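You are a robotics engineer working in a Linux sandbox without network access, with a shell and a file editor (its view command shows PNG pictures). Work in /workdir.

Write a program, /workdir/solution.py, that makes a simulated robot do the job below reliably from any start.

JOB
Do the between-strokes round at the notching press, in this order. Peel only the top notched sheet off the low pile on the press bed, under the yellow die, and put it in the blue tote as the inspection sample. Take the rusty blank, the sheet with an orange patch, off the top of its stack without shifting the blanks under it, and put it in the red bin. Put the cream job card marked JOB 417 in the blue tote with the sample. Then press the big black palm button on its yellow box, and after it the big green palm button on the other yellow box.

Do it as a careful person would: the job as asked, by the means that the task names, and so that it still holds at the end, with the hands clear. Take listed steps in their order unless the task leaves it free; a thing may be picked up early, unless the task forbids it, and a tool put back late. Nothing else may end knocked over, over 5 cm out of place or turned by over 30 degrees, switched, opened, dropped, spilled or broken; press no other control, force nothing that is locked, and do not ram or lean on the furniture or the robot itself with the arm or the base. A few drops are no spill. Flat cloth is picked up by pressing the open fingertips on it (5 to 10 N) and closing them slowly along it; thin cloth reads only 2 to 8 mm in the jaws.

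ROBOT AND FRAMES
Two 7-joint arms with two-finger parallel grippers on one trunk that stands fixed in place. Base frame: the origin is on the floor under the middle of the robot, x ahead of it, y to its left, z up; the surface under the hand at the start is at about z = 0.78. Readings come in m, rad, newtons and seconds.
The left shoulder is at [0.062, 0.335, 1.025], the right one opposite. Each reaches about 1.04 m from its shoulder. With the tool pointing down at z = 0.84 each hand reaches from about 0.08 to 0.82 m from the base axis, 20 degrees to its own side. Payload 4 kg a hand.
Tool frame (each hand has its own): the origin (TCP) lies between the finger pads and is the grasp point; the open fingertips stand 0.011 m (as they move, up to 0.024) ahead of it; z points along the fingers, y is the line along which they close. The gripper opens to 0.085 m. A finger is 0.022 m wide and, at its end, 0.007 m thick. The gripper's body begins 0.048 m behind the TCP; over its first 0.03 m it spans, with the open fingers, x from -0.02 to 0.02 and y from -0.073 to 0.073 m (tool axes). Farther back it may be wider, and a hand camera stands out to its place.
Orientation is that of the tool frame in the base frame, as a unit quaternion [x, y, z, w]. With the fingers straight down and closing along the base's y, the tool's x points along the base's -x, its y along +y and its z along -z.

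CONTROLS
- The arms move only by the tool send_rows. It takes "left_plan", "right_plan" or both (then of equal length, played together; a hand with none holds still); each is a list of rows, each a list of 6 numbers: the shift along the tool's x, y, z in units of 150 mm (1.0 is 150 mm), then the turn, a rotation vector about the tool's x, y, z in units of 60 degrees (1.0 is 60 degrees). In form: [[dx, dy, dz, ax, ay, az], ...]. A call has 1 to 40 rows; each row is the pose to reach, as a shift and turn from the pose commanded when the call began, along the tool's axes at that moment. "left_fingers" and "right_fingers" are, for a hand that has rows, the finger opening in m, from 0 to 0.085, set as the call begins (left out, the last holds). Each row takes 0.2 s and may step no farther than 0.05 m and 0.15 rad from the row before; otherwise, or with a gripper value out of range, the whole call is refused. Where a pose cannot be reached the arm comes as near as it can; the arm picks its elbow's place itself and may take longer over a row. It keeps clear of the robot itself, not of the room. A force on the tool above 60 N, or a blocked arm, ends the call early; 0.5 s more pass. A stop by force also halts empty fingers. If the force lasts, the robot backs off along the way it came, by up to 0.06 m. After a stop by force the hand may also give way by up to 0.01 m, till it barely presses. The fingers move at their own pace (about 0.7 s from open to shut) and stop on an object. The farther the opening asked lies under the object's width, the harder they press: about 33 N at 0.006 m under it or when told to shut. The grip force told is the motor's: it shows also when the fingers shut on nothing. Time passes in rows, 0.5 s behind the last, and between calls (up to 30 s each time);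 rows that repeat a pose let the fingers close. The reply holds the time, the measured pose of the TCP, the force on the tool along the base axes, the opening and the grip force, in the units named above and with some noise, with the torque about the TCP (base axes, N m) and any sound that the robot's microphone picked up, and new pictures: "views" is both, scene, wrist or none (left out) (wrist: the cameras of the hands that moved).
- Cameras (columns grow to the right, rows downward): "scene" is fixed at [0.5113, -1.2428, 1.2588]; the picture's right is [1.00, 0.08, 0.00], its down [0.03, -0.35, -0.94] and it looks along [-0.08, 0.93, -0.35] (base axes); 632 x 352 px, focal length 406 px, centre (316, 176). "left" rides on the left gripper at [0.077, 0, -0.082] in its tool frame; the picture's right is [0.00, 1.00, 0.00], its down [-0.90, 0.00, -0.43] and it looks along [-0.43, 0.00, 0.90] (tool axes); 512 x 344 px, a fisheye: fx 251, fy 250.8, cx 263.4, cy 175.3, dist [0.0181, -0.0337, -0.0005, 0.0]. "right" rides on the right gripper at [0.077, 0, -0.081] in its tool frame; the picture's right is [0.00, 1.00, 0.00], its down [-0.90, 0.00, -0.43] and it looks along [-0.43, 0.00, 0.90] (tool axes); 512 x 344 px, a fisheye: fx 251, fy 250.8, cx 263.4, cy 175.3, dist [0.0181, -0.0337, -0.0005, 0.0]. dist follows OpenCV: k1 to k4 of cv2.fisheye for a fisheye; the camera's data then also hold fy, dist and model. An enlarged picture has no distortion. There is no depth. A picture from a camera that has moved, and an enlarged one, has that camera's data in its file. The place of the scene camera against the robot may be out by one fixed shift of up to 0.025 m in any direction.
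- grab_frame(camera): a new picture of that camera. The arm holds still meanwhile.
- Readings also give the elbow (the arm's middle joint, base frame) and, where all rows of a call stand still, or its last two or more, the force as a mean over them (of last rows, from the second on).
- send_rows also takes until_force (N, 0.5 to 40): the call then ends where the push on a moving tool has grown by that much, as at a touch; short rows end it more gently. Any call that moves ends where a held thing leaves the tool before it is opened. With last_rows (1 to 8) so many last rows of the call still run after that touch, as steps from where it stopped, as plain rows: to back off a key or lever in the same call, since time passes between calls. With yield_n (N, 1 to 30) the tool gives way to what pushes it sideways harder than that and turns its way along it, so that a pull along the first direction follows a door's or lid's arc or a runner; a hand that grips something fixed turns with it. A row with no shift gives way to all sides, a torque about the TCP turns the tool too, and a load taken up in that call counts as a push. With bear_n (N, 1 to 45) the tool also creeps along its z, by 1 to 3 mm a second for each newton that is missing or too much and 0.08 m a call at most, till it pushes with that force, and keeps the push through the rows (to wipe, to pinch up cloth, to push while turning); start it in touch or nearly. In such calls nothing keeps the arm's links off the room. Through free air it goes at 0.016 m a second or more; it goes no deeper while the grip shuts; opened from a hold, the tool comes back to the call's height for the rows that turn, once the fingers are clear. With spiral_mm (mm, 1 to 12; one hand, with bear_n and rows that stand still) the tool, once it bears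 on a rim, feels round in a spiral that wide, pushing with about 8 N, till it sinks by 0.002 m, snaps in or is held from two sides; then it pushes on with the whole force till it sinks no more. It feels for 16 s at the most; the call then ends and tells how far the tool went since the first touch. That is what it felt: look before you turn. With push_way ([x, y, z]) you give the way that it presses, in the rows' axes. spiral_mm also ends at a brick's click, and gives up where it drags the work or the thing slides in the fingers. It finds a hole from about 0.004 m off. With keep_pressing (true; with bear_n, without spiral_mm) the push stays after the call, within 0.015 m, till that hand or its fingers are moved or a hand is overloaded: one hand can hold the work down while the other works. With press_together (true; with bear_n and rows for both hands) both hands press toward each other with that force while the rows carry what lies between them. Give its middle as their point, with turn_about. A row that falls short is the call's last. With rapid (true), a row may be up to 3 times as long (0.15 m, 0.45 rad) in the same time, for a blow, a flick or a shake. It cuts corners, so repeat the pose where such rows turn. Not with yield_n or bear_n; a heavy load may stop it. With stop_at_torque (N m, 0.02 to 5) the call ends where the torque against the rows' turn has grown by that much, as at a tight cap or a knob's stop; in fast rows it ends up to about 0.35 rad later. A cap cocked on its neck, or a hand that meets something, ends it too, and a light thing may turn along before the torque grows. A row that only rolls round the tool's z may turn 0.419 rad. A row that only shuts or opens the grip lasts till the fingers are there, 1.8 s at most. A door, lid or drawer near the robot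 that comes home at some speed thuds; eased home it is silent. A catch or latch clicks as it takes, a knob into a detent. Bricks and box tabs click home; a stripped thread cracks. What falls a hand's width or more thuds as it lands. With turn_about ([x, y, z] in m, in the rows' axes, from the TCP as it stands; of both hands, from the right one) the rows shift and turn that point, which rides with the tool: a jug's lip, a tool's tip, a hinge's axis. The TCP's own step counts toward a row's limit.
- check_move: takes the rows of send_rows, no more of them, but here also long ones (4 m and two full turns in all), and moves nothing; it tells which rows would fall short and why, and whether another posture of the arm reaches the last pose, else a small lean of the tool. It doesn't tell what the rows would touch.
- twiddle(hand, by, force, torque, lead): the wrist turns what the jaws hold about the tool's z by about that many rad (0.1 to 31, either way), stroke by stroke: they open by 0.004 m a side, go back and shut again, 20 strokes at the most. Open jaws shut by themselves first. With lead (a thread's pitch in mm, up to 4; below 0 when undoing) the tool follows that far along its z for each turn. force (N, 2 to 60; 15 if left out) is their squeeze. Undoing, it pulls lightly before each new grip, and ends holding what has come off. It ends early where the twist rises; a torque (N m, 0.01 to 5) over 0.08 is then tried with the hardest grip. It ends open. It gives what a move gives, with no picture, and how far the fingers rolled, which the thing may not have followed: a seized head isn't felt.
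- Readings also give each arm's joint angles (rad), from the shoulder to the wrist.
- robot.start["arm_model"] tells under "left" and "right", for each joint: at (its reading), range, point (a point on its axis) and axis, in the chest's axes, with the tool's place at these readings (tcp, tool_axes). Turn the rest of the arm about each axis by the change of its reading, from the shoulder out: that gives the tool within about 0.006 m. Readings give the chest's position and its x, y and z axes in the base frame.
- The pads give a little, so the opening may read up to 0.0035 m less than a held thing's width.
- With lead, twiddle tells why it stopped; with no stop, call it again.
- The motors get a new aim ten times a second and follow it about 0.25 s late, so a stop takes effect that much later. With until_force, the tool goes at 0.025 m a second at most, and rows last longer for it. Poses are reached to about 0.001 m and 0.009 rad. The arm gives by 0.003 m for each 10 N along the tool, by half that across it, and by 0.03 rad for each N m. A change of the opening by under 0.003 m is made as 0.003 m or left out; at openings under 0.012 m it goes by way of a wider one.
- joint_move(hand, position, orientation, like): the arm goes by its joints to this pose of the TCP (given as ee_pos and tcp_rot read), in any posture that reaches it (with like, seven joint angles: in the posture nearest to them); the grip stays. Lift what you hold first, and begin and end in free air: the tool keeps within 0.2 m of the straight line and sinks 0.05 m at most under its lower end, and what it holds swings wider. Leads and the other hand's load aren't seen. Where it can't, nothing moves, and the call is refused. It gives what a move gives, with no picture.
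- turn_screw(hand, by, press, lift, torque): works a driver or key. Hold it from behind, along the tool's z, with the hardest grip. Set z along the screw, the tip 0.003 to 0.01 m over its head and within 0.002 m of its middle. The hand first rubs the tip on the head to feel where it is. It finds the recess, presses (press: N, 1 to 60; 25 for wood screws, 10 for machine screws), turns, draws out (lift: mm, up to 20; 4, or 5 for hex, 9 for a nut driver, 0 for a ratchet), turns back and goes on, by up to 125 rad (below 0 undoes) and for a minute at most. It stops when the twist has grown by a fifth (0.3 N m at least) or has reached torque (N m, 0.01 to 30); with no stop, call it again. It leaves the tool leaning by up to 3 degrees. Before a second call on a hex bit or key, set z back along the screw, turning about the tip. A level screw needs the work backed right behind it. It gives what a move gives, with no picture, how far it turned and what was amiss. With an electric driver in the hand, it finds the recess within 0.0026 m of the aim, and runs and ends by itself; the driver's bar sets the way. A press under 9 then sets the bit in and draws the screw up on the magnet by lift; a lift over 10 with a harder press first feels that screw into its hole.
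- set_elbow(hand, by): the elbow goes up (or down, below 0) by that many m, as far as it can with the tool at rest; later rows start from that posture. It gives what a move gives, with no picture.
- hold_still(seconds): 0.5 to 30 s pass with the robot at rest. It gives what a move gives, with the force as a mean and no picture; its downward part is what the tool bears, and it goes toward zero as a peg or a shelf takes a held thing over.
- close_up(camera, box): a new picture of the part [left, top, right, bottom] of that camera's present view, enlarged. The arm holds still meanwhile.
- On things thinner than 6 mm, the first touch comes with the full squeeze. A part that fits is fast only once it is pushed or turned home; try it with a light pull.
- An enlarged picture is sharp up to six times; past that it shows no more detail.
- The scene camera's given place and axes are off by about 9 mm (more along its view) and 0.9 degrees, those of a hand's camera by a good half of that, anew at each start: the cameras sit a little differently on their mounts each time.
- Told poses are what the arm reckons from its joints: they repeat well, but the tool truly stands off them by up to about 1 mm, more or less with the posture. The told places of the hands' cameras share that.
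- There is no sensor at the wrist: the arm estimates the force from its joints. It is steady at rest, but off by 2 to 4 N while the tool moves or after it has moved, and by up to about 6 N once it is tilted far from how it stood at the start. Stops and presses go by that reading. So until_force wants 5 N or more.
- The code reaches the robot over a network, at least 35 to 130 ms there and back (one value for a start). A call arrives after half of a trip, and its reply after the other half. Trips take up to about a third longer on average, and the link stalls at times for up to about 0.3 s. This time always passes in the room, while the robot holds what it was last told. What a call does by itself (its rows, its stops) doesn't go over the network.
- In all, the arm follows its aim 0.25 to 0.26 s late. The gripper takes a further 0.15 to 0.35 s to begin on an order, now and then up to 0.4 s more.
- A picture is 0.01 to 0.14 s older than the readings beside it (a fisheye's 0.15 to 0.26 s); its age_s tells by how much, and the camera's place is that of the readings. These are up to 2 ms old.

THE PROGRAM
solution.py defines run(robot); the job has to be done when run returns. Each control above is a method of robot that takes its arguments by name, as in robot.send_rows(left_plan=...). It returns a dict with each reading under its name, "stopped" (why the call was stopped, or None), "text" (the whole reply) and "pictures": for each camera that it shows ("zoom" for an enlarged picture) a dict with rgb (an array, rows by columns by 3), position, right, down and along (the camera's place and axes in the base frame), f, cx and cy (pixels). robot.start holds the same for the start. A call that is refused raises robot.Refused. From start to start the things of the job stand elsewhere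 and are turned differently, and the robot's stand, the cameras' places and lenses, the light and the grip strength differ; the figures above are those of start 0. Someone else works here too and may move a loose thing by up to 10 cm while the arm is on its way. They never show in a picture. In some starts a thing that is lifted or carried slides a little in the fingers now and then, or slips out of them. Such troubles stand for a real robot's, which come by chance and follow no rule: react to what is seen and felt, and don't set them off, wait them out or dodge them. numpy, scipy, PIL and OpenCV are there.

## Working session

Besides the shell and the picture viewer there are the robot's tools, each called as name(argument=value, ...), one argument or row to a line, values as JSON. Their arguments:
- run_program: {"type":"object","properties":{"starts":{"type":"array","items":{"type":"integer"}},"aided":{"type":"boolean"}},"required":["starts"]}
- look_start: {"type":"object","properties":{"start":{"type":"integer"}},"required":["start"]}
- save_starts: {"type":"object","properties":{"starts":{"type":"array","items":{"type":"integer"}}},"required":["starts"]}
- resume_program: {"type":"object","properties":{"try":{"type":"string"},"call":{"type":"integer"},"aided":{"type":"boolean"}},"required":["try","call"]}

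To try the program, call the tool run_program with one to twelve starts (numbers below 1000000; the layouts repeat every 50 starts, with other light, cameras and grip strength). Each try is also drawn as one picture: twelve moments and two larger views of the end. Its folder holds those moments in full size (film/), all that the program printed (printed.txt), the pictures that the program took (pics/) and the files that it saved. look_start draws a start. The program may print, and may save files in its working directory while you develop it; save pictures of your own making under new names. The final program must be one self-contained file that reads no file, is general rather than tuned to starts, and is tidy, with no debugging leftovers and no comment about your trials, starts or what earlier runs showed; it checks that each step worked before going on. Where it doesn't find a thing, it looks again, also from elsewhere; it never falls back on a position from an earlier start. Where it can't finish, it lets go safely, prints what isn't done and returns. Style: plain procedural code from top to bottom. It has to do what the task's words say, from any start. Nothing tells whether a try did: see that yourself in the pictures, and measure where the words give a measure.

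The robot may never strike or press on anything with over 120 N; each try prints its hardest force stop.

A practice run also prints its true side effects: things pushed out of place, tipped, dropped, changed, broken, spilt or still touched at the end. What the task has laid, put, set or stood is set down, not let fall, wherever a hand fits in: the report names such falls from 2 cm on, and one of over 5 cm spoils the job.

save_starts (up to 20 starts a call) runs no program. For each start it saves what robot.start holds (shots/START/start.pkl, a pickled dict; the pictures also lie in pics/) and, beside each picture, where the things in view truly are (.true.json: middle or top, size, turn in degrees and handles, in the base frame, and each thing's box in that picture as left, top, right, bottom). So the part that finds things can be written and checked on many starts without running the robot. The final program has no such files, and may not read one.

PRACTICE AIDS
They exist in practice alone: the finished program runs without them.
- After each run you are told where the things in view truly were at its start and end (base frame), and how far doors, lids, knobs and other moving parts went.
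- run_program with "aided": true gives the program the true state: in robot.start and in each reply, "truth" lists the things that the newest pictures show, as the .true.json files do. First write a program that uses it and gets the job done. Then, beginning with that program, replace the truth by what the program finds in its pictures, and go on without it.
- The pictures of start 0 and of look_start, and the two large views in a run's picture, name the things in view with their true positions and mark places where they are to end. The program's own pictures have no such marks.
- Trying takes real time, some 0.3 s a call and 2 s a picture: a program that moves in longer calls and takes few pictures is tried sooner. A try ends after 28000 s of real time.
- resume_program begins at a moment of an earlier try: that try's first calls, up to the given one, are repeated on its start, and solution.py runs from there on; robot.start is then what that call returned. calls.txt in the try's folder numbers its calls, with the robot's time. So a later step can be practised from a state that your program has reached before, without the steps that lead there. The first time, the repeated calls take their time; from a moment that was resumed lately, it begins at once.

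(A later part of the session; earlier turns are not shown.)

```bash
cd /workdir; cat > tab.py <<'E'
import json,glob,pickle,sys
import numpy as np
def truth(s):
    T={}
    for c in ['scene','left','right']:
        for t in json.load(open(f'shots/{s}/pics/000_{c}.true.json'))['things']:
            T.setdefault(t['name'],[])
            if t['centre'] not in [x['centre'] for x in T[t['name']]]: T[t['name']].append(t)
    return T
if __name__=='__main__':
  names=set()
  for s in range(50):
    try: st=pickle.load(open(f'shots/{s}/start.pkl','rb'))
    except: continue
    T=truth(s); names|=set(T)
    def f(n,y=True):
        if n not in T: return '-'
        t=T[n][0]; return '(%.3f %.3f%s)'%(t['centre'][0],t['centre'][1],' %4d'%t['yaw'] if y else '')
    print(s,'sheet',f('notched sheet'),'rust',f('rusty blank'),'card',f('job card'),'tote',f('dispatch tote'),'bin',f('reject bin'), 'cam',st['pictures']['scene']['position'],st['pictures']['scene']['f'])
  print(names)
E
python3 tab.py
python3 - <<'E'
import pickle,numpy as np,cv2
from PIL import Image
for s in [0,1,5]:
    st=pickle.load(open(f'/workdir/shots/{s}/start.pkl','rb'))
    im=Image.fromarray(np.array(st['pictures']['scene']['rgb'])).resize((632*2,352*2),Image.LANCZOS); im.save(f'/tmp/sc{s}.png')
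E
```

```text
0 sheet (0.869 -0.153  -77) rust (0.752 0.284  -90) card (0.350 -0.267  -90) tote (0.415 -0.668   27) bin (0.361 -0.059   71) cam [ 0.5113 -1.2428  1.2588] 406.0
1 sheet (0.819 -0.153  -77) rust (0.702 0.284  -90) card (0.338 -0.090  -90) tote (0.330 -0.590    8) bin (0.316 0.354  137) cam [ 0.7373 -1.1223  1.3372] 450.9
2 sheet (0.819 -0.203  -77) rust (0.702 0.234  -90) card (0.300 -0.071  -90) tote (0.374 -0.329   85) bin (0.333 0.248    3) cam [0.2252 1.1771 1.3682] 483.6
3 sheet (0.819 -0.203  -77) rust (0.702 0.234  -90) card (0.300 -0.029  -90) tote (0.391 -0.385  -90) bin (0.374 0.365  176) cam [0.3901 0.8885 1.3731] 399.6
4 sheet (0.819 -0.203  -77) rust (0.702 0.234  -90) card (0.300 -0.219  -90) tote (0.382 -0.675 -179) bin (0.318 0.041 -155) cam [1.1386 0.893  1.392 ] 483.6
5 sheet (0.819 -0.203  -77) rust (0.702 0.234  -90) card (0.362 -0.140  -90) tote (0.364 -0.522  -51) bin (0.401 0.100    0) cam [0.9561 0.6097 1.3031] 380.6
6 sheet (0.869 -0.003  -77) rust (0.752 0.434  -90) card (0.350 -0.068  -90) tote (0.382 -0.451   90) bin (0.436 0.318 -179) cam [0.7119 0.9183 1.3017] 373.9
7 sheet (0.819 -0.103  -77) rust (0.702 0.334  -90) card (0.300 0.019  -90) tote (0.328 -0.309  105) bin (0.373 0.321  170) cam [0.113  0.8244 1.2113] 423.9
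8 sheet (0.819 -0.153  -77) rust (0.702 0.284  -90) card (0.300 -0.262  -90) tote (0.356 -0.516   82) bin (0.314 -0.056 -176) cam [ 0.2094 -1.0793  1.168 ] 459.4
9 sheet (0.819 -0.203  -77) rust (0.702 0.234  -90) card (0.300 -0.213  -90) tote (0.330 -0.559   73) bin (0.303 0.095 -150) cam [0.962  0.6578 1.1481] 454.4
10 sheet (0.819 -0.153  -77) rust (0.702 0.284  -90) card (0.300 -0.234  -90) tote (0.398 -0.598   88) bin (0.315 0.138  -84) cam [0.8234 0.7016 1.3573] 342.4
11 sheet (0.819 -0.203  -77) rust (0.702 0.234  -90) card (0.300 -0.309  -90) tote (0.362 -0.599   -3) bin (0.288 -0.057   15) cam [0.3332 0.747  1.2193] 446.9
12 sheet (0.819 -0.153  -77) rust (0.702 0.284  -90) card (0.300 -0.195  -90) tote (0.389 -0.549  -83) bin (0.352 0.023  141) cam [ 0.4932 -1.1122  1.3225] 403.2
13 sheet (0.869 -0.153  -77) rust (0.752 0.284  -90) card (0.350 -0.222  -90) tote (0.419 -0.610  151) bin (0.404 0.153 -151) cam [0.9426 0.7138 1.225 ] 407.6
14 sheet (0.819 -0.203  -77) rust (0.702 0.234  -90) card (0.300 -0.212  -90) tote (0.312 -0.530   85) bin (0.308 0.053  152) cam [0.5805 0.7578 1.1921] 403.3
15 sheet (0.819 -0.103  -77) rust (0.702 0.334  -90) card (0.300 -0.225  -90) tote (0.337 -0.515  -56) bin (0.293 0.190    7) cam [0.9167 0.7256 1.3101] 369.0
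16 sheet (0.819 -0.153  -77) rust (0.702 0.284  -90) card (0.300 0.000  -90) tote (0.301 -0.246  -88) bin (0.339 0.317   -9) cam [0.7605 1.2053 1.5162] 483.6
17 sheet (0.819 -0.103  -77) rust (0.702 0.334  -90) card (0.300 -0.077  -90) tote (0.369 -0.430 -133) bin (0.337 0.290  -55) cam [ 0.7319 -0.9784  1.3979] 370.4
18 sheet (0.819 -0.203  -77) rust (0.702 0.234  -90) card (0.300 -0.232  -90) tote (0.344 -0.536  -75) bin (0.272 -0.035  177) cam [-0.1553 -1.3145  1.3286] 483.6
19 sheet (0.819 -0.103  -77) rust (0.702 0.334  -90) card (0.300 -0.208  -90) tote (0.354 -0.439    9) bin (0.300 0.010   -2) cam [0.529  0.8678 1.1675] 428.9
20 sheet (0.919 -0.053  -77) rust (0.802 0.384  -90) card (0.400 0.136  -90) tote (0.432 -0.331  -60) bin (0.375 0.369    4) cam [ 0.9292 -0.8876  1.3245] 437.1
21 sheet (0.869 -0.103  -77) rust (0.752 0.334  -90) card (0.350 -0.009  -90) tote (0.415 -0.419 -100) bin (0.389 0.204  -51) cam [1.0443 0.7099 1.1855] 429.7
22 sheet (0.819 -0.153  -77) rust (0.702 0.284  -90) card (0.300 -0.267  -90) tote (0.387 -0.517  -87) bin (0.363 0.110   42) cam [1.0623 0.5496 1.3675] 373.6
23 sheet (0.819 -0.153  -77) rust (0.702 0.284  -90) card (0.333 -0.090  -90) tote (0.371 -0.474   50) bin (0.285 0.268   12) cam [ 0.5665 -1.0878  1.4112] 377.4
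24 sheet (0.819 -0.103  -77) rust (0.702 0.334  -90) card (0.300 0.066  -90) tote (0.380 -0.336 -103) bin (0.364 0.274  -13) cam [0.3214 0.8442 1.2365] 438.7
25 sheet (0.819 -0.153  -77) rust (0.702 0.284  -90) card (0.343 -0.090  -90) tote (0.340 -0.318  167) bin (0.377 0.136   24) cam [0.4784 0.8299 1.3323] 397.8
26 sheet (0.819 -0.153  -77) rust (0.702 0.284  -90) card (0.300 -0.011  -90) tote (0.368 -0.332   97) bin (0.368 0.278    7) cam [0.4844 0.8403 1.3176] 436.1
27 sheet (0.819 -0.203  -77) rust (0.702 0.234  -90) card (0.300 0.039  -90) tote (0.344 -0.240 -106) bin (0.290 0.331    0) cam [1.1117 0.7538 1.2031] 483.6
28 sheet (0.869 -0.203  -77) rust (0.752 0.234  -90) card (0.350 -0.319  -90) tote (0.402 -0.673   63) bin (0.355 -0.013  174) cam [ 0.1518 -1.2129  1.1798] 470.3
29 sheet (0.819 -0.203  -77) rust (0.702 0.234  -90) card (0.300 0.006  -90) tote (0.371 -0.273 -168) bin (0.279 0.344  172) cam [ 0.6499 -0.9021  1.3356] 458.8
30 sheet (0.819 -0.203  -77) rust (0.702 0.234  -90) card (0.300 -0.001  -90) tote (0.390 -0.332   98) bin (0.323 0.385   61) cam [0.1646 0.8996 1.356 ] 367.1
31 sheet (0.819 -0.203  -77) rust (0.702 0.234  -90) card (0.269 -0.140  -90) tote (0.372 -0.434  118) bin (0.318 0.215   96) cam [ 0.7267 -1.0253  1.4094] 393.3
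32 sheet (0.819 -0.103  -77) rust (0.702 0.334  -90) card (0.300 -0.226  -90) tote (0.347 -0.556  128) bin (0.368 0.180    9) cam [1.0156 0.6881 1.2591] 408.4
33 sheet (0.819 -0.103  -77) rust (0.702 0.334  -90) card (0.300 0.061  -90) tote (0.340 -0.269  -90) bin (0.316 0.370   59) cam [ 0.9946 -0.7513  1.2216] 459.7
34 sheet (0.819 -0.103  -77) rust (0.702 0.334  -90) card (0.300 -0.213  -90) tote (0.363 -0.555  160) bin (0.321 0.164 -112) cam [ 0.5514 -1.1341  1.1802] 438.5
35 sheet (0.869 -0.003  -77) rust (0.752 0.434  -90) card (0.350 -0.018  -90) tote (0.433 -0.445   63) bin (0.385 0.191  -61) cam [0.899  0.8521 1.3286] 352.9
36 sheet (0.819 -0.153  -77) rust (0.702 0.284  -90) card (0.300 -0.039  -90) tote (0.334 -0.418   96) bin (0.346 0.300   -1) cam [-0.0399 -1.2584  1.3959] 483.6
37 sheet (0.819 -0.153  -77) rust (0.702 0.284  -90) card (0.300 0.013  -90) tote (0.360 -0.458 -147) bin (0.338 0.315  -98) cam [ 0.6486 -1.0762  1.3121] 463.2
38 sheet (0.819 -0.103  -77) rust (0.702 0.334  -90) card (0.300 0.076  -90) tote (0.367 -0.309   71) bin (0.285 0.346  178) cam [ 1.077  -0.7765  1.1627] 483.6
39 sheet (0.869 -0.203  -77) rust (0.752 0.234  -90) card (0.350 -0.054  -90) tote (0.408 -0.399   66) bin (0.377 0.142  179) cam [ 1.1888 -0.7529  1.2535] 483.6
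40 sheet (0.819 -0.203  -77) rust (0.702 0.234  -90) card (0.300 -0.052  -90) tote (0.343 -0.365   85) bin (0.397 0.261 -178) cam [1.1744 0.5073 1.2803] 483.6
41 sheet (0.819 -0.103  -77) rust (0.702 0.334  -90) card (0.300 0.054  -90) tote (0.461 -0.138  180) bin (0.353 0.472   90) cam [ 0.2854 -0.924   1.3829] 483.6
42 sheet (0.819 -0.153  -77) rust (0.702 0.284  -90) card (0.300 -0.270  -90) tote (0.338 -0.630  164) bin (0.460 -0.102   84) cam [0.2228 1.4729 1.5463] 483.6
43 sheet (0.819 -0.203  -77) rust (0.702 0.234  -90) card (0.331 -0.140  -90) tote (0.351 -0.622 -104) bin (0.307 0.220  -34) cam [ 0.1936 -1.1948  1.3825] 397.5
44 sheet (0.819 -0.203  -77) rust (0.702 0.234  -90) card (0.300 0.023  -90) tote (0.308 -0.244   94) bin (0.341 0.235  161) cam [ 1.0345 -0.7908  1.1912] 480.7
45 sheet (0.819 -0.203  -77) rust (0.702 0.234  -90) card (0.300 -0.324  -90) tote (0.343 -0.675 -118) bin (0.326 0.027   -1) cam [ 0.1921 -1.2003  1.3527] 380.6
46 sheet (0.819 -0.153  -77) rust (0.702 0.284  -90) card (0.300 -0.281  -90) tote (0.398 -0.545  -82) bin (0.318 0.004   -6) cam [ 0.0654 -0.9912  1.379 ] 422.7
47 sheet (0.819 -0.153  -77) rust (0.702 0.284  -90) card (0.300 -0.162  -90) tote (0.343 -0.564  153) bin (0.290 0.220 -166) cam [ 0.618  -1.1919  1.2183] 480.2
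48 sheet (0.819 -0.203  -77) rust (0.702 0.234  -90) card (0.300 -0.280  -90) tote (0.355 -0.646    7) bin (0.332 -0.002 -110) cam [ 0.9482 -1.0487  1.3045] 440.7
49 sheet (0.819 -0.203  -77) rust (0.702 0.234  -90) card (0.300 0.033  -90) tote (0.423 -0.225   99) bin (0.348 0.350  -99) cam [0.7243 0.9203 1.352 ] 483.6
{'rusty blank', 'mode selector', 'stop button', 'mains isolator', 'counter reset button', 'notched sheet', 'dispatch tote', 'emergency stop knob', 'sanding block', 'green palm button', 'black palm button', 'reject bin', 'strapped blank bundle', 'job card', 'steel blank', 'start button'}
```

View /tmp/sc0.png

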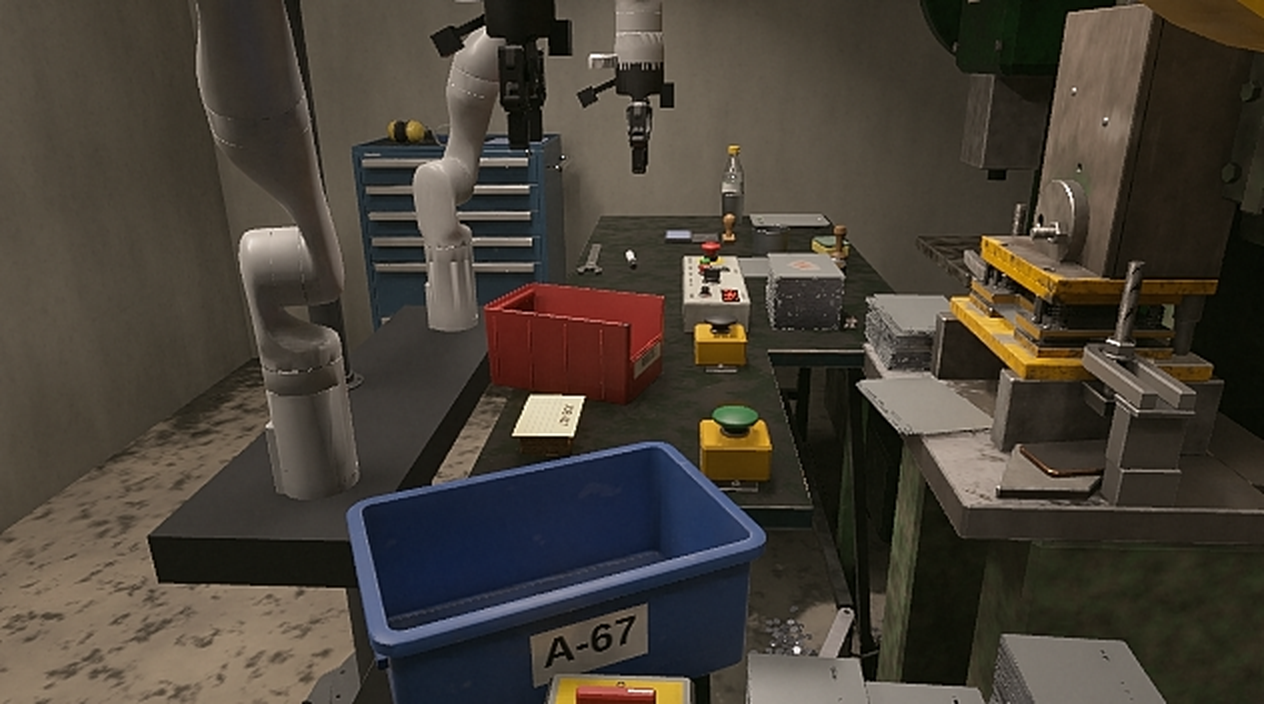

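```bash
cd /workdir; python3 - <<'E'
import pickle,numpy as np,cv2
from PIL import Image
def sheet(ss,cam,name,cols=2):
    ims=[np.array(pickle.load(open(f'/workdir/shots/{s}/start.pkl','rb'))['pictures'][cam]['rgb']).astype(np.uint8) for s in ss]
    for s,i in zip(ss,ims): cv2.putText(i,str(s),(5,25),0,0.8,(255,255,0),2)
    rows=[np.hstack(ims[i:i+cols]) for i in range(0,len(ims),cols)]
    Image.fromarray(np.vstack(rows)).save(name)
sheet([1,2,4,5,9,17,20,33,38],'scene','/tmp/a.png',3)
sheet([0,1,2,4,5,9,17,20,33],'right','/tmp/b.png',3)
sheet([0,1,2,4,5,9,17,20,33],'left','/tmp/c.png',3)
E
```

```text
(no output)
```

View /tmp/a.png

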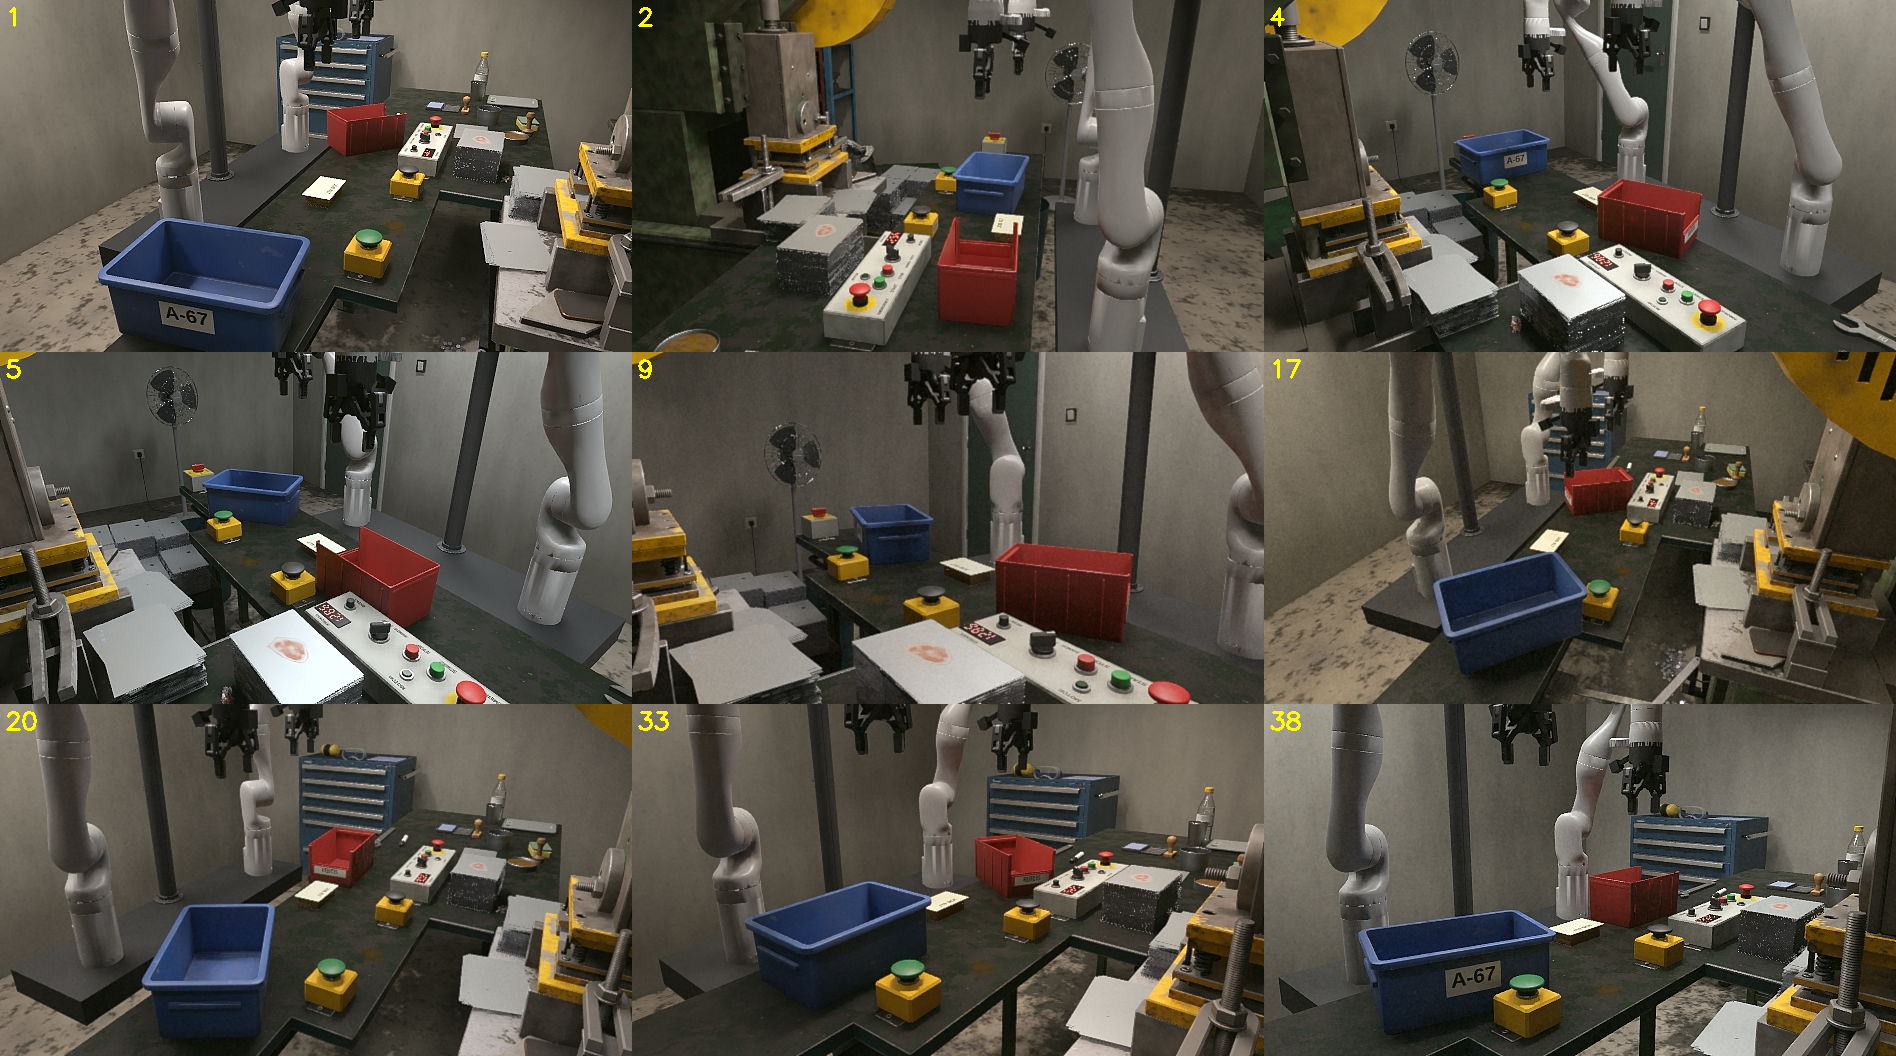

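View /tmp/b.png

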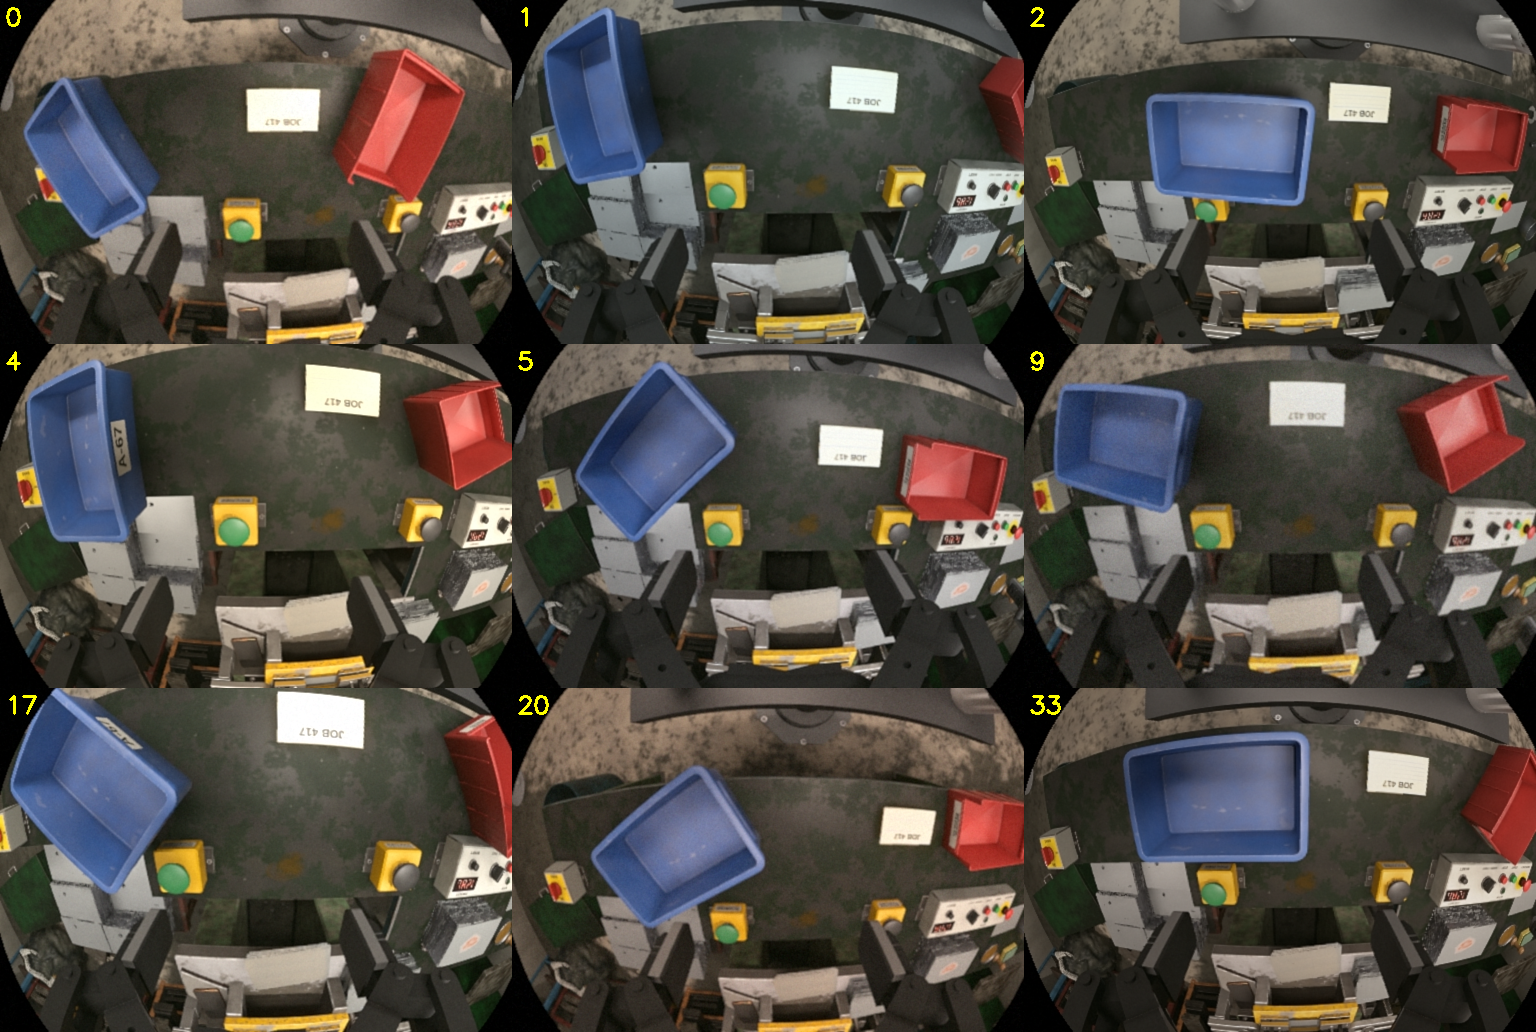

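```bash
mkdir -p /workdir/dev; cd /workdir; cat > dev/lib.py <<'E'
import numpy as np, cv2, pickle
from scipy.spatial.transform import Rotation as Rot
np.set_printoptions(precision=4, suppress=True, linewidth=150)
S = {}
def unit(v):
    v=np.asarray(v,float); return v/np.linalg.norm(v)
def frame(z, y):
    z=unit(z); y=np.asarray(y,float); y=unit(y-z*(y@z)); return np.column_stack([np.cross(y,z),y,z])
def rot(axis,deg): return Rot.from_rotvec(unit(axis)*np.radians(deg)).as_matrix()
DOWN=frame([0,0,-1],[0,1,0])
def init(robot):
    S['robot']=robot; S['r']=robot.start
def pose(h):
    r=S['r']; return np.array(r[h+'_ee_pos']), Rot.from_quat(r[h+'_tcp_rot']).as_matrix()
def force(h): return np.array(S['r'][h+'_wrist_force'])
def rows_for(p0,R0,way,step,turn):
    rows=[]; p,R=p0,R0
    for q,Q in way:
        q=np.asarray(q,float); Q=R if Q is None else Q
        rv=Rot.from_matrix(R.T@Q).as_rotvec()
        n=max(1,int(np.ceil(max(np.linalg.norm(q-p)/step,np.linalg.norm(rv)/turn))))
        for i in range(1,n+1):
            rows.append((p+(q-p)*i/n, R@Rot.from_rotvec(rv*i/n).as_matrix()))
        p,R=q,Q
    return rows
def rel(p0,R0,poses):
    return [[float(x) for x in list(R0.T@(p-p0)/0.15)+list(Rot.from_matrix(R0.T@R).as_rotvec()/np.radians(60))] for p,R in poses]
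def go(h,way,step=0.04,turn=0.12,fingers=None,hold=0,**kw):
    p0,R0=pose(h); poses=rows_for(p0,R0,way,step,turn); poses+= [poses[-1]]*hold
    while poses:
        p0,R0=pose(h)
        n=0
        while n<min(40,len(poses)) and np.linalg.norm(Rot.from_matrix(R0.T@poses[n][1]).as_rotvec())<2.6: n+=1
        a={h+'_plan':rel(p0,R0,poses[:n])}; a.update(kw)
        if fingers is not None: a[h+'_fingers']=float(fingers)
        S['r']=r=S['robot'].send_rows(**a); poses=poses[n:]
        if r['stopped']: break
    p,R=pose(h)
    print('go',h,'t=%.1f'%r['clock'],p,'err %.1fmm'%(1000*np.linalg.norm(p-np.array(way[-1][0]))),'F',force(h),'w',r[h+'_width'],r[h+'_grip_force'],'stop',r['stopped'],flush=True)
    return r
def grab(c):
    r=S['robot'].grab_frame(camera=c); S['last']=r; return r['pictures'][c]
def zoom(c,box):
    r=S['robot'].close_up(camera=c,box=[int(b) for b in box]); S['last']=r; return r['pictures']['zoom']
def project(pic,P):
    P=np.atleast_2d(P)-np.array(pic['position'])
    x,y,z=P@np.array(pic['right']),P@np.array(pic['down']),P@np.array(pic['along'])
    if pic.get('model')=='fisheye':
        r=np.hypot(x,y)+1e-12; t=np.arctan2(r,z); k=pic['dist']
        d=t*(1+k[0]*t**2+k[1]*t**4+k[2]*t**6+k[3]*t**8)/r
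        return np.column_stack([pic['cx']+pic['f']*x*d,pic['cy']+pic['fy']*y*d])
    return np.column_stack([pic['cx']+pic['f']*x/z,pic['cy']+pic.get('fy',pic['f'])*y/z])
def zoom_at(c,pic,P,half):
    u,v=project(pic,P)[0]; H,W=np.array(pic['rgb']).shape[:2]; hv=half*H/W
    u=np.clip(u,half,W-half); v=np.clip(v,hv,H-hv)
    return zoom(c,[u-half,v-hv,u+half,v+hv])
def thing(name,r=None):
    r=r or S['robot'].start
    t=r['truth']; t=t['things'] if isinstance(t,dict) else t
    return [x for x in t if x['name']==name]
E
cat > dev/e1.py <<'E'
def run(robot):
    init(robot)
    print(type(robot.start['truth']), [m for m in dir(robot) if not m.startswith('_')])
    sh=np.array(thing('notched sheet')[0]['centre']); ru=np.array(thing('rusty blank')[0]['centre']); cd=np.array(thing('job card')[0]['centre'])
    sc=robot.start['pictures']['scene']
    zoom_at('scene',sc,sh,55); zoom_at('scene',sc,ru,55); zoom_at('scene',sc,cd,55)
    R=rot([0,1,0],-25)@DOWN
    go('right',[(sh+[-0.17,0,0.25],R)]); go('right',[(sh+[-0.13,0,0.12],R)])
    print(S['r']['text'])
    p=grab('right'); zoom_at('right',p,sh+[-0.04,0,0],110)
    R=rot([0,1,0],-55)@DOWN
    go('right',[(sh+[-0.13,0,0.12],R)])
    p=grab('right'); zoom_at('right',p,sh+[-0.04,0,0],110)
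    go('right',[(sh+[-0.4,-0.1,0.35],DOWN)])
    R=rot([0,1,0],-25)@DOWN
    go('left',[(ru+[-0.17,0,0.25],R)]); go('left',[(ru+[-0.09,0,0.09],R)])
    p=grab('left'); zoom_at('left',p,ru+[-0.04,0,0],130)
    go('left',[(ru+[-0.02,0,0.15],DOWN)])
    p=grab('left')
    go('right',[(cd+[0,0,0.15],DOWN)])
    p=grab('right')
E
cat dev/lib.py dev/e1.py > solution.py
```

```text
(no output)
```

run_program(
  starts=[0],
  aided=true,
)

```text
start 0: the program ran to its end; ended at 18 s after 19 calls; force stops 0; side effects: none; picture: runs/004_start0/film.png
truly, at the start (base frame, m): notched sheet middle [0.869, -0.153, 0.787], turned -77.0 degrees; dispatch tote middle [0.415, -0.668, 0.84], turned 27.0 degrees; rusty blank middle [0.752, 0.284, 0.88], turned -90.0 degrees; reject bin middle [0.361, -0.059, 0.842], turned 71.0 degrees; job card middle [0.35, -0.267, 0.811], turned -90.0 degrees; black palm button middle [0.585, 0.03, 0.849], slid to -0.0 (shut 0.0, open 0.006); green palm button middle [0.585, -0.35, 0.849], slid to -0.0 (shut 0.0, open 0.006); counter reset button middle [0.565, 0.205, 0.852], slid to -0.0 (shut 0.0, open 0.005); mode selector middle [0.58, 0.3, 0.854], turned to 0.0 degrees (shut 0.0, open 60.0); sanding block middle [0.35, -0.267, 0.795], turned -90.0 degrees; stop button middle [0.57, 0.365, 0.852], slid to -0.0 (shut 0.0, open 0.005); steel blank middle [0.752, 0.284, 0.879], turned -91.0 degrees; steel blank middle [0.752, 0.284, 0.878], turned -91.0 degrees; steel blank middle [0.751, 0.285, 0.875], turned -92.0 degrees; steel blank middle [0.752, 0.285, 0.876], turned -91.0 degrees; start button middle [0.57, 0.415, 0.852], slid to -0.0 (shut 0.0, open 0.005)
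truly, at the end (base frame, m): notched sheet middle [0.869, -0.153, 0.787], turned -77.0 degrees; dispatch tote middle [0.415, -0.668, 0.84], turned 27.0 degrees; rusty blank middle [0.752, 0.284, 0.88], turned -90.0 degrees; reject bin middle [0.361, -0.059, 0.842], turned 71.0 degrees; job card middle [0.35, -0.267, 0.811], turned -90.0 degrees; black palm button middle [0.585, 0.03, 0.849], slid to -0.0 (shut 0.0, open 0.006); green palm button middle [0.585, -0.35, 0.849], slid to -0.0 (shut 0.0, open 0.006); steel blank middle [0.752, 0.284, 0.879], turned -91.0 degrees; steel blank middle [0.752, 0.284, 0.879], turned -91.0 degrees; steel blank middle [0.752, 0.284, 0.878], turned -91.0 degrees; steel blank middle [0.753, 0.284, 0.877], turned -91.0 degrees; steel blank middle [0.752, 0.285, 0.876], turned -91.0 degrees; steel blank middle [0.751, 0.285, 0.875], turned -92.0 degrees; steel blank middle [0.752, 0.285, 0.875], turned -91.0 degrees; sanding block middle [0.35, -0.267, 0.795], turned -90.0 degrees; strapped blank bundle middle [0.753, 0.286, 0.859], turned -92.0 degrees
truly, parts that move: black palm button slides from 0 (shut) to 6 (open) mm: -0 at the start, -0 to -0 on the way, -0 at the end; green palm button slides from 0 (shut) to 6 (open) mm: -0 at the start, -0 to -0 on the way, -0 at the end; counter reset button slides from 0 (shut) to 5 (open) mm: -0 at the start, -0 to -0 on the way, -0 at the end; mode selector turns from 0 (shut) to 60 (open) degrees: 0 at the start, 0 to 0 on the way, 0 at the end; stop button slides from 0 (shut) to 5 (open) mm: -0 at the start, -0 to -0 on the way, -0 at the end; start button slides from 0 (shut) to 5 (open) mm: -0 at the start, -0 to -0 on the way, -0 at the end; shank nut turns from 0 (shut)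 to 360 (open) degrees: 0 at the start, 0 to 0 on the way, 0 at the end; stripper plate slides from 0 (shut) to 14 (open) mm: -0 at the start, -0 to -0 on the way, -0 at the end
<class 'list'> ['Refused', 'start']
go right t=3.2 [ 0.6995 -0.1529  1.0366] err 0.6mm F [-1.5  0.2 -1.3] w 0.0852 0.1 stop None
go right t=4.6 [ 0.7396 -0.1533  0.9078] err 1.0mm F [-1.5 -0.6  0.1] w 0.0852 0.1 stop None
clock: 4.6
left_ee_pos: [0.4545, 0.0719, 1.0967]
left_tcp_rot: [0.0, 1.0, 0.0, 0.001]
left_wrist_force: [-0.1, 0.1, 0.5]
left_ft_torque: [0.01, 0.03, -0.03]
left_width: 0.0852
left_grip_force: 0.1
left_joint angles: [0.353, 0.408, -0.367, 1.208, 0.145, 1.548, 2.445]
left_elbow: [0.2171, 0.278, 1.412]
right_ee_pos: [0.7396, -0.1533, 0.9078]
right_tcp_rot: [0.001, 0.976, 0.001, 0.218]
right_wrist_force: [-1.5, -0.6, 0.1]
right_ft_torque: [0.08, -0.04, 0.28]
right_width: 0.0852
right_grip_force: 0.1
right_joint angles: [2.936, -1.009, 2.053, 1.281, 1.251, 1.075, 2.152]
right_elbow: [0.409, -0.3879, 1.2541]
right joints allow a turn about the tool's z of: [5.236, -0.873]
chest position: [-0.0, 0.0001, 1.025]
chest axes: [[1.0, 0.0, 0.0], [0.0, 1.0, 0.0], [0.0, 0.0, 1.0]]
go right t=6.8 [ 0.7391 -0.1537  0.9063] err 1.0mm F [-0.8 -0.3 -1.6] w 0.0852 0.0 stop None
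go right t=9.8 [ 0.4693 -0.253   1.1382] err 1.2mm F [-1.3 -1.1  0. ] w 0.0852 0.1 stop None
go left t=11.9 [0.5816 0.2843 1.1299] err 0.5mm F [-0.8  0.2 -1.5] w 0.0852 0.1 stop None
go left t=13.5 [0.6622 0.2832 0.9703] err 0.9mm F [ 0.1  0.  -0.7] w 0.0852 0.1 stop None
go left t=15.7 [0.7267 0.2842 1.0252] err 7.2mm F [-1.   0.4 -1.6] w 0.0852 0.1 stop None
go right t=17.8 [ 0.3498 -0.2671  0.9603] err 0.7mm F [0.  0.4 0.1] w 0.0852 0.1 stop None
```

```bash
cd /workdir; ls runs/004_start0 runs/004_start0/*/; cat runs/004_start0/calls.txt; cat > dev/mont.py <<'E'
import sys,cv2,numpy as np,glob,os
out=sys.argv[1]; cols=int(sys.argv[2]); w=int(sys.argv[3]); fs=sys.argv[4:]
ims=[]
for f in fs:
    i=cv2.imread(f); h=int(w*0.66); s=min(w/i.shape[1],h/i.shape[0]); i=cv2.resize(i,None,fx=s,fy=s,interpolation=cv2.INTER_AREA if s<1 else cv2.INTER_CUBIC)
    c=np.zeros((h,w,3),np.uint8); c[:min(h,i.shape[0]),:min(w,i.shape[1])]=i[:h,:w]
    cv2.putText(c,'/'.join(f.split('/')[-3::2])[:-4],(3,14),0,0.45,(0,255,255),1); ims.append(c)
while len(ims)%cols: ims.append(np.zeros_like(ims[0]))
cv2.imwrite(out,np.vstack([np.hstack(ims[i:i+cols]) for i in range(0,len(ims),cols)]))
E
python3 dev/mont.py /tmp/a.png 3 640 runs/004_start0/pics/*.png; file runs/004_start0/pics/*.png
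```

```text
runs/004_start0:
calls.txt
film
film.png
pics
printed.txt
solution.py

runs/004_start0/film/:
00_0s.png
01_0s.png
02_7s.png
03_7s.png
04_7s.png
05_12s.png
06_12s.png
07_18s.png
08_18s.png
09_18s.png
10_18s.png
11_18s.png

runs/004_start0/pics/:
000_left.json
000_left.png
000_right.json
000_right.png
000_scene.json
000_scene.png
001_zoom.json
001_zoom.png
002_zoom.json
002_zoom.png
003_zoom.json
003_zoom.png
006_right.json
006_right.png
007_zoom.json
007_zoom.png
010_right.json
010_right.png
011_zoom.json
011_zoom.png
016_left.json
016_left.png
017_zoom.json
017_zoom.png
019_left.json
019_left.png
022_right.json
022_right.png
1 0.1 s close_up
2 0.2 s close_up
3 0.4 s close_up
4 3.2 s send_rows
5 4.6 s send_rows
6 4.8 s grab_frame
7 4.9 s close_up
8 6.8 s send_rows
9 6.9 s grab_frame
10 7.1 s close_up
11 9.8 s send_rows
12 11.9 s send_rows
13 13.5 s send_rows
14 13.6 s grab_frame
15 13.7 s close_up
16 15.7 s send_rows
17 15.8 s grab_frame
18 17.8 s send_rows
19 17.9 s grab_framebash: file: command not found
```

View /tmp/a.png

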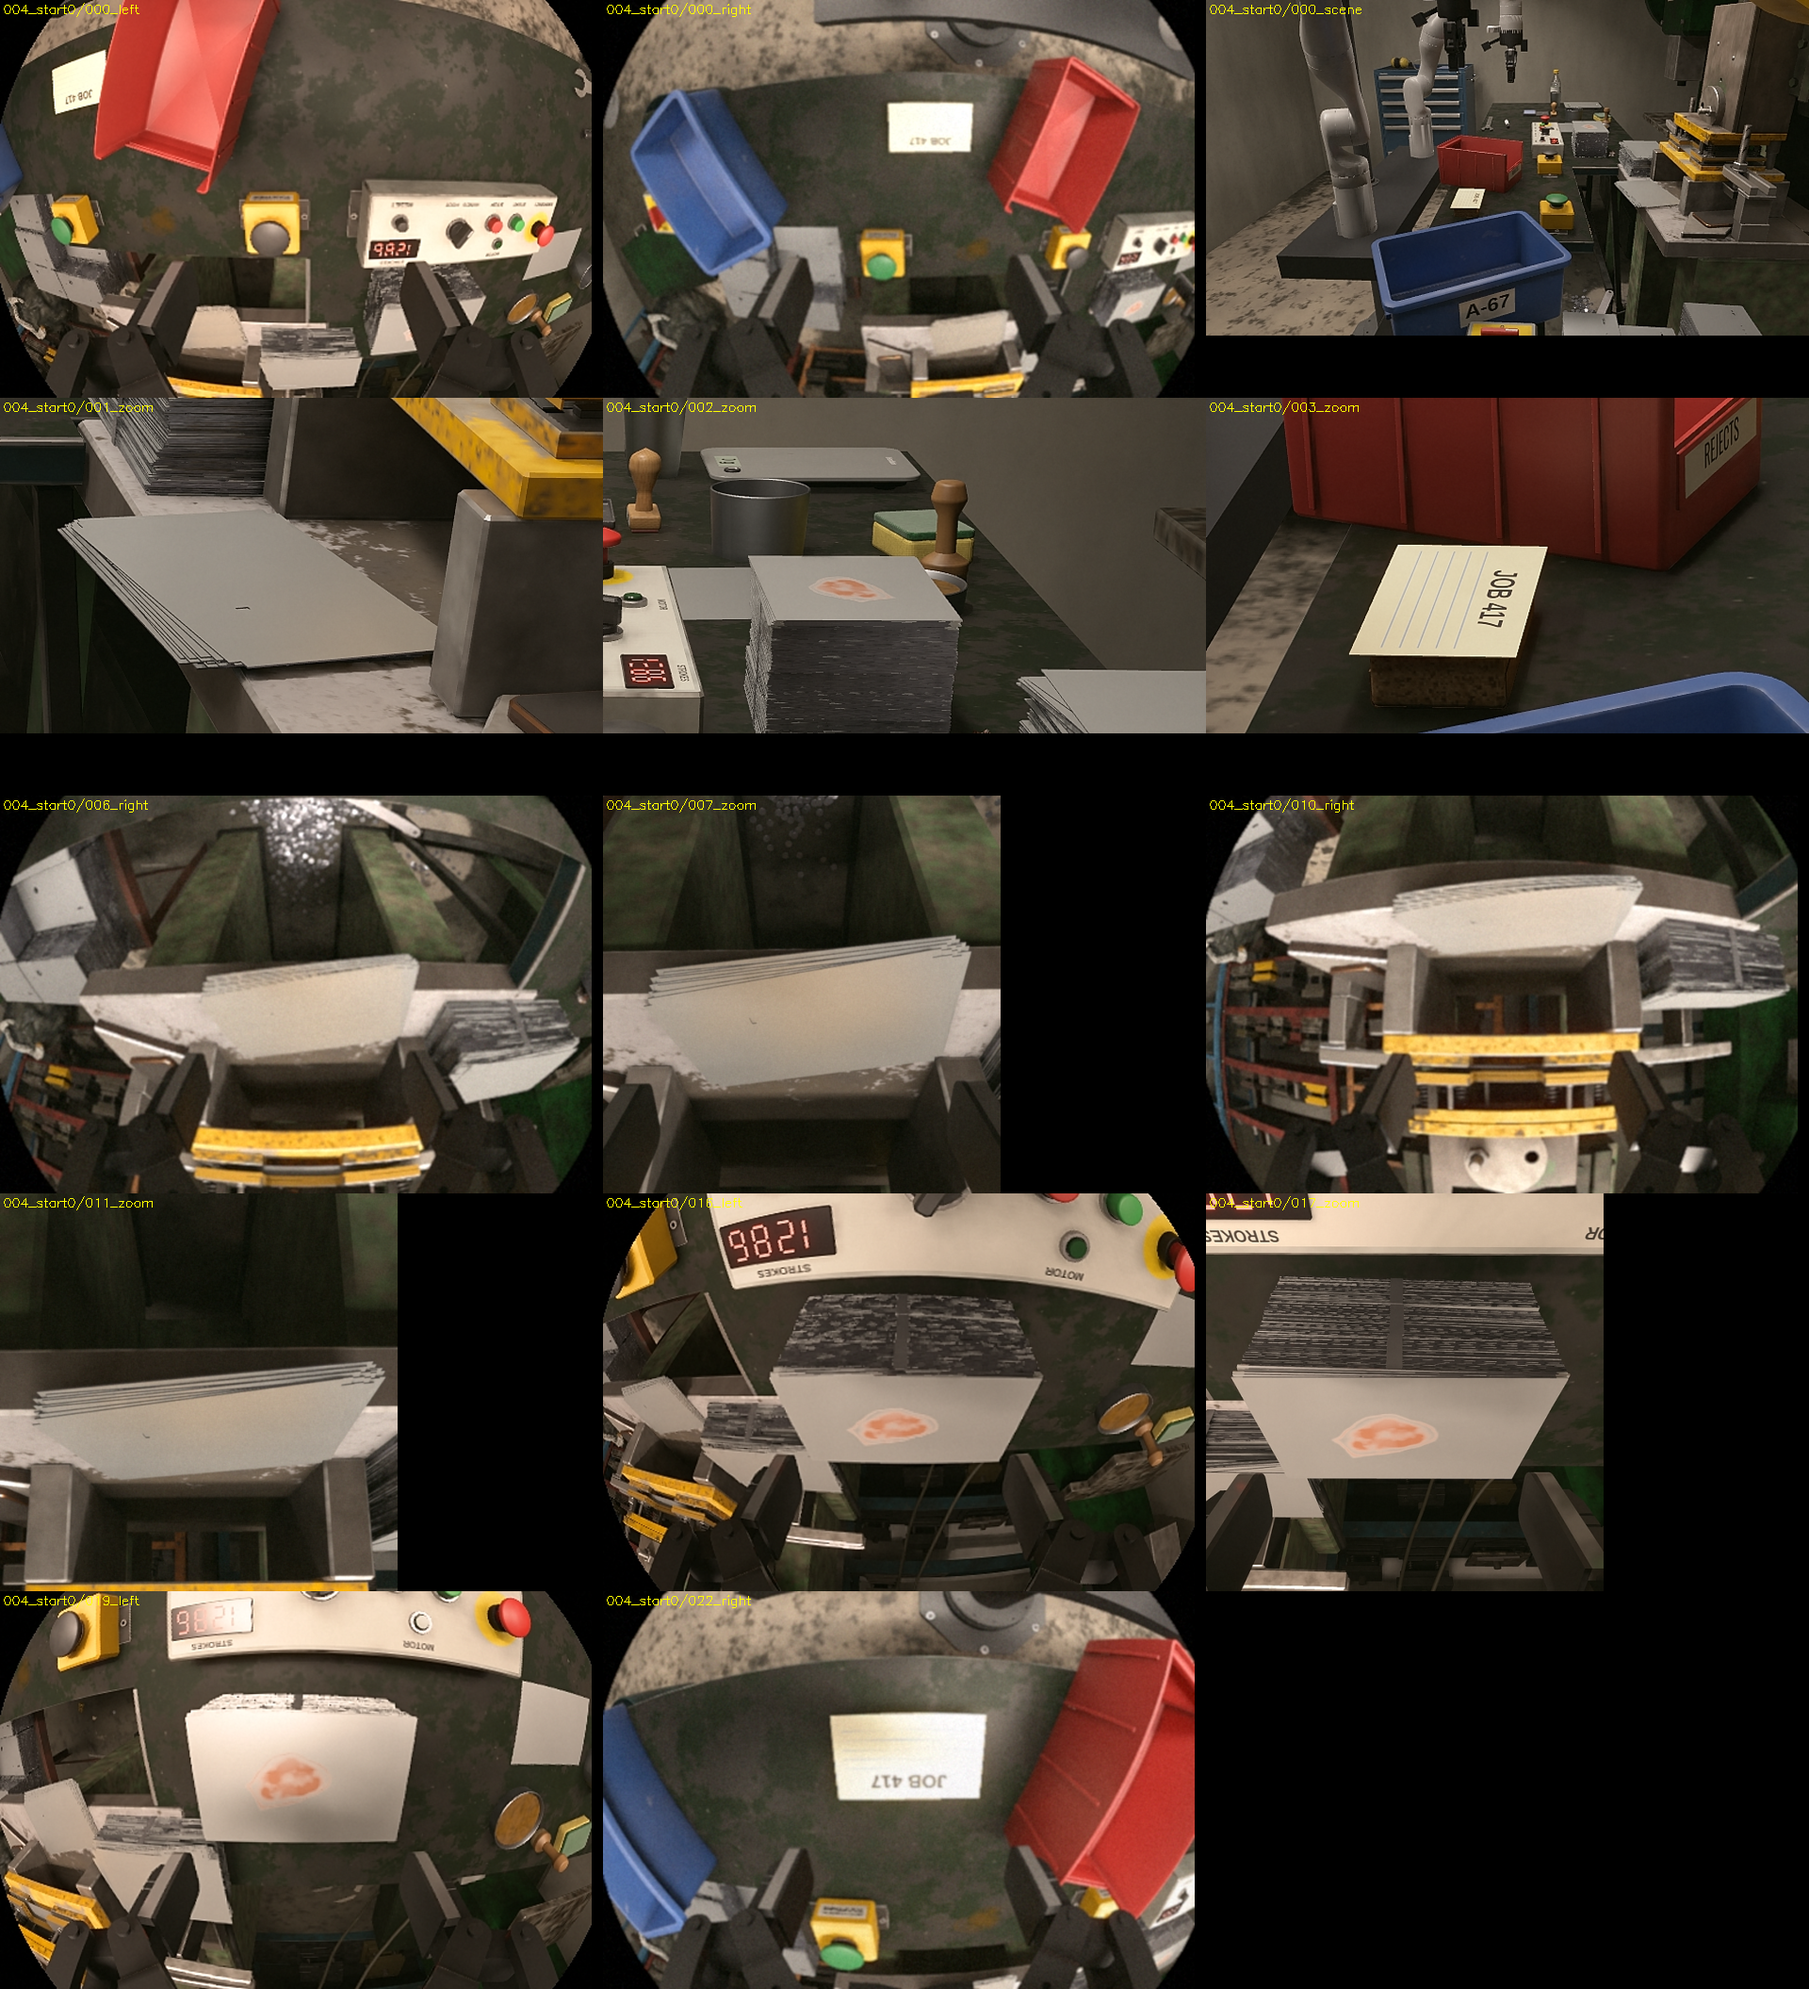

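```bash
cd /workdir; cat > dev/e2.py <<'E'
def run(robot):
    init(robot)
    tt=thing('dispatch tote')[0]; b=thing('reject bin')[0]
    sc=robot.start['pictures']['scene']
    lp,_=pose('left')
    go('right',[(np.array(tt['centre'])+[0.077,0,0.25],DOWN)])
    R=rot([0,1,0],25.6)@DOWN
    go('right',[(np.array(tt['centre'])+[0.033,0,0.2],R)]); grab('right')
    go('left',[(np.array([0.45,-0.1,1.0]),DOWN)],fingers=0.0)
    zoom_at('scene',sc,np.array([0.45,-0.1,1.12]),110)
    go('left',[(np.array([0.45,-0.1,1.0]),rot([0,0,1],90)@DOWN)],fingers=0.0)
    zoom_at('scene',sc,np.array([0.45,-0.1,1.12]),110)
    go('left',[(np.array([0.45,-0.1,1.0]),None)],fingers=0.085,hold=4)
    zoom_at('scene',sc,np.array([0.45,-0.1,1.12]),110)
    go('left',[(np.array(b['centre'])+[0.033,0,0.2],R)]); grab('left')
    zoom_at('scene',sc,np.array(b['centre']),70)
E
cat dev/lib.py dev/e2.py > solution.py
```

```text
(no output)
```

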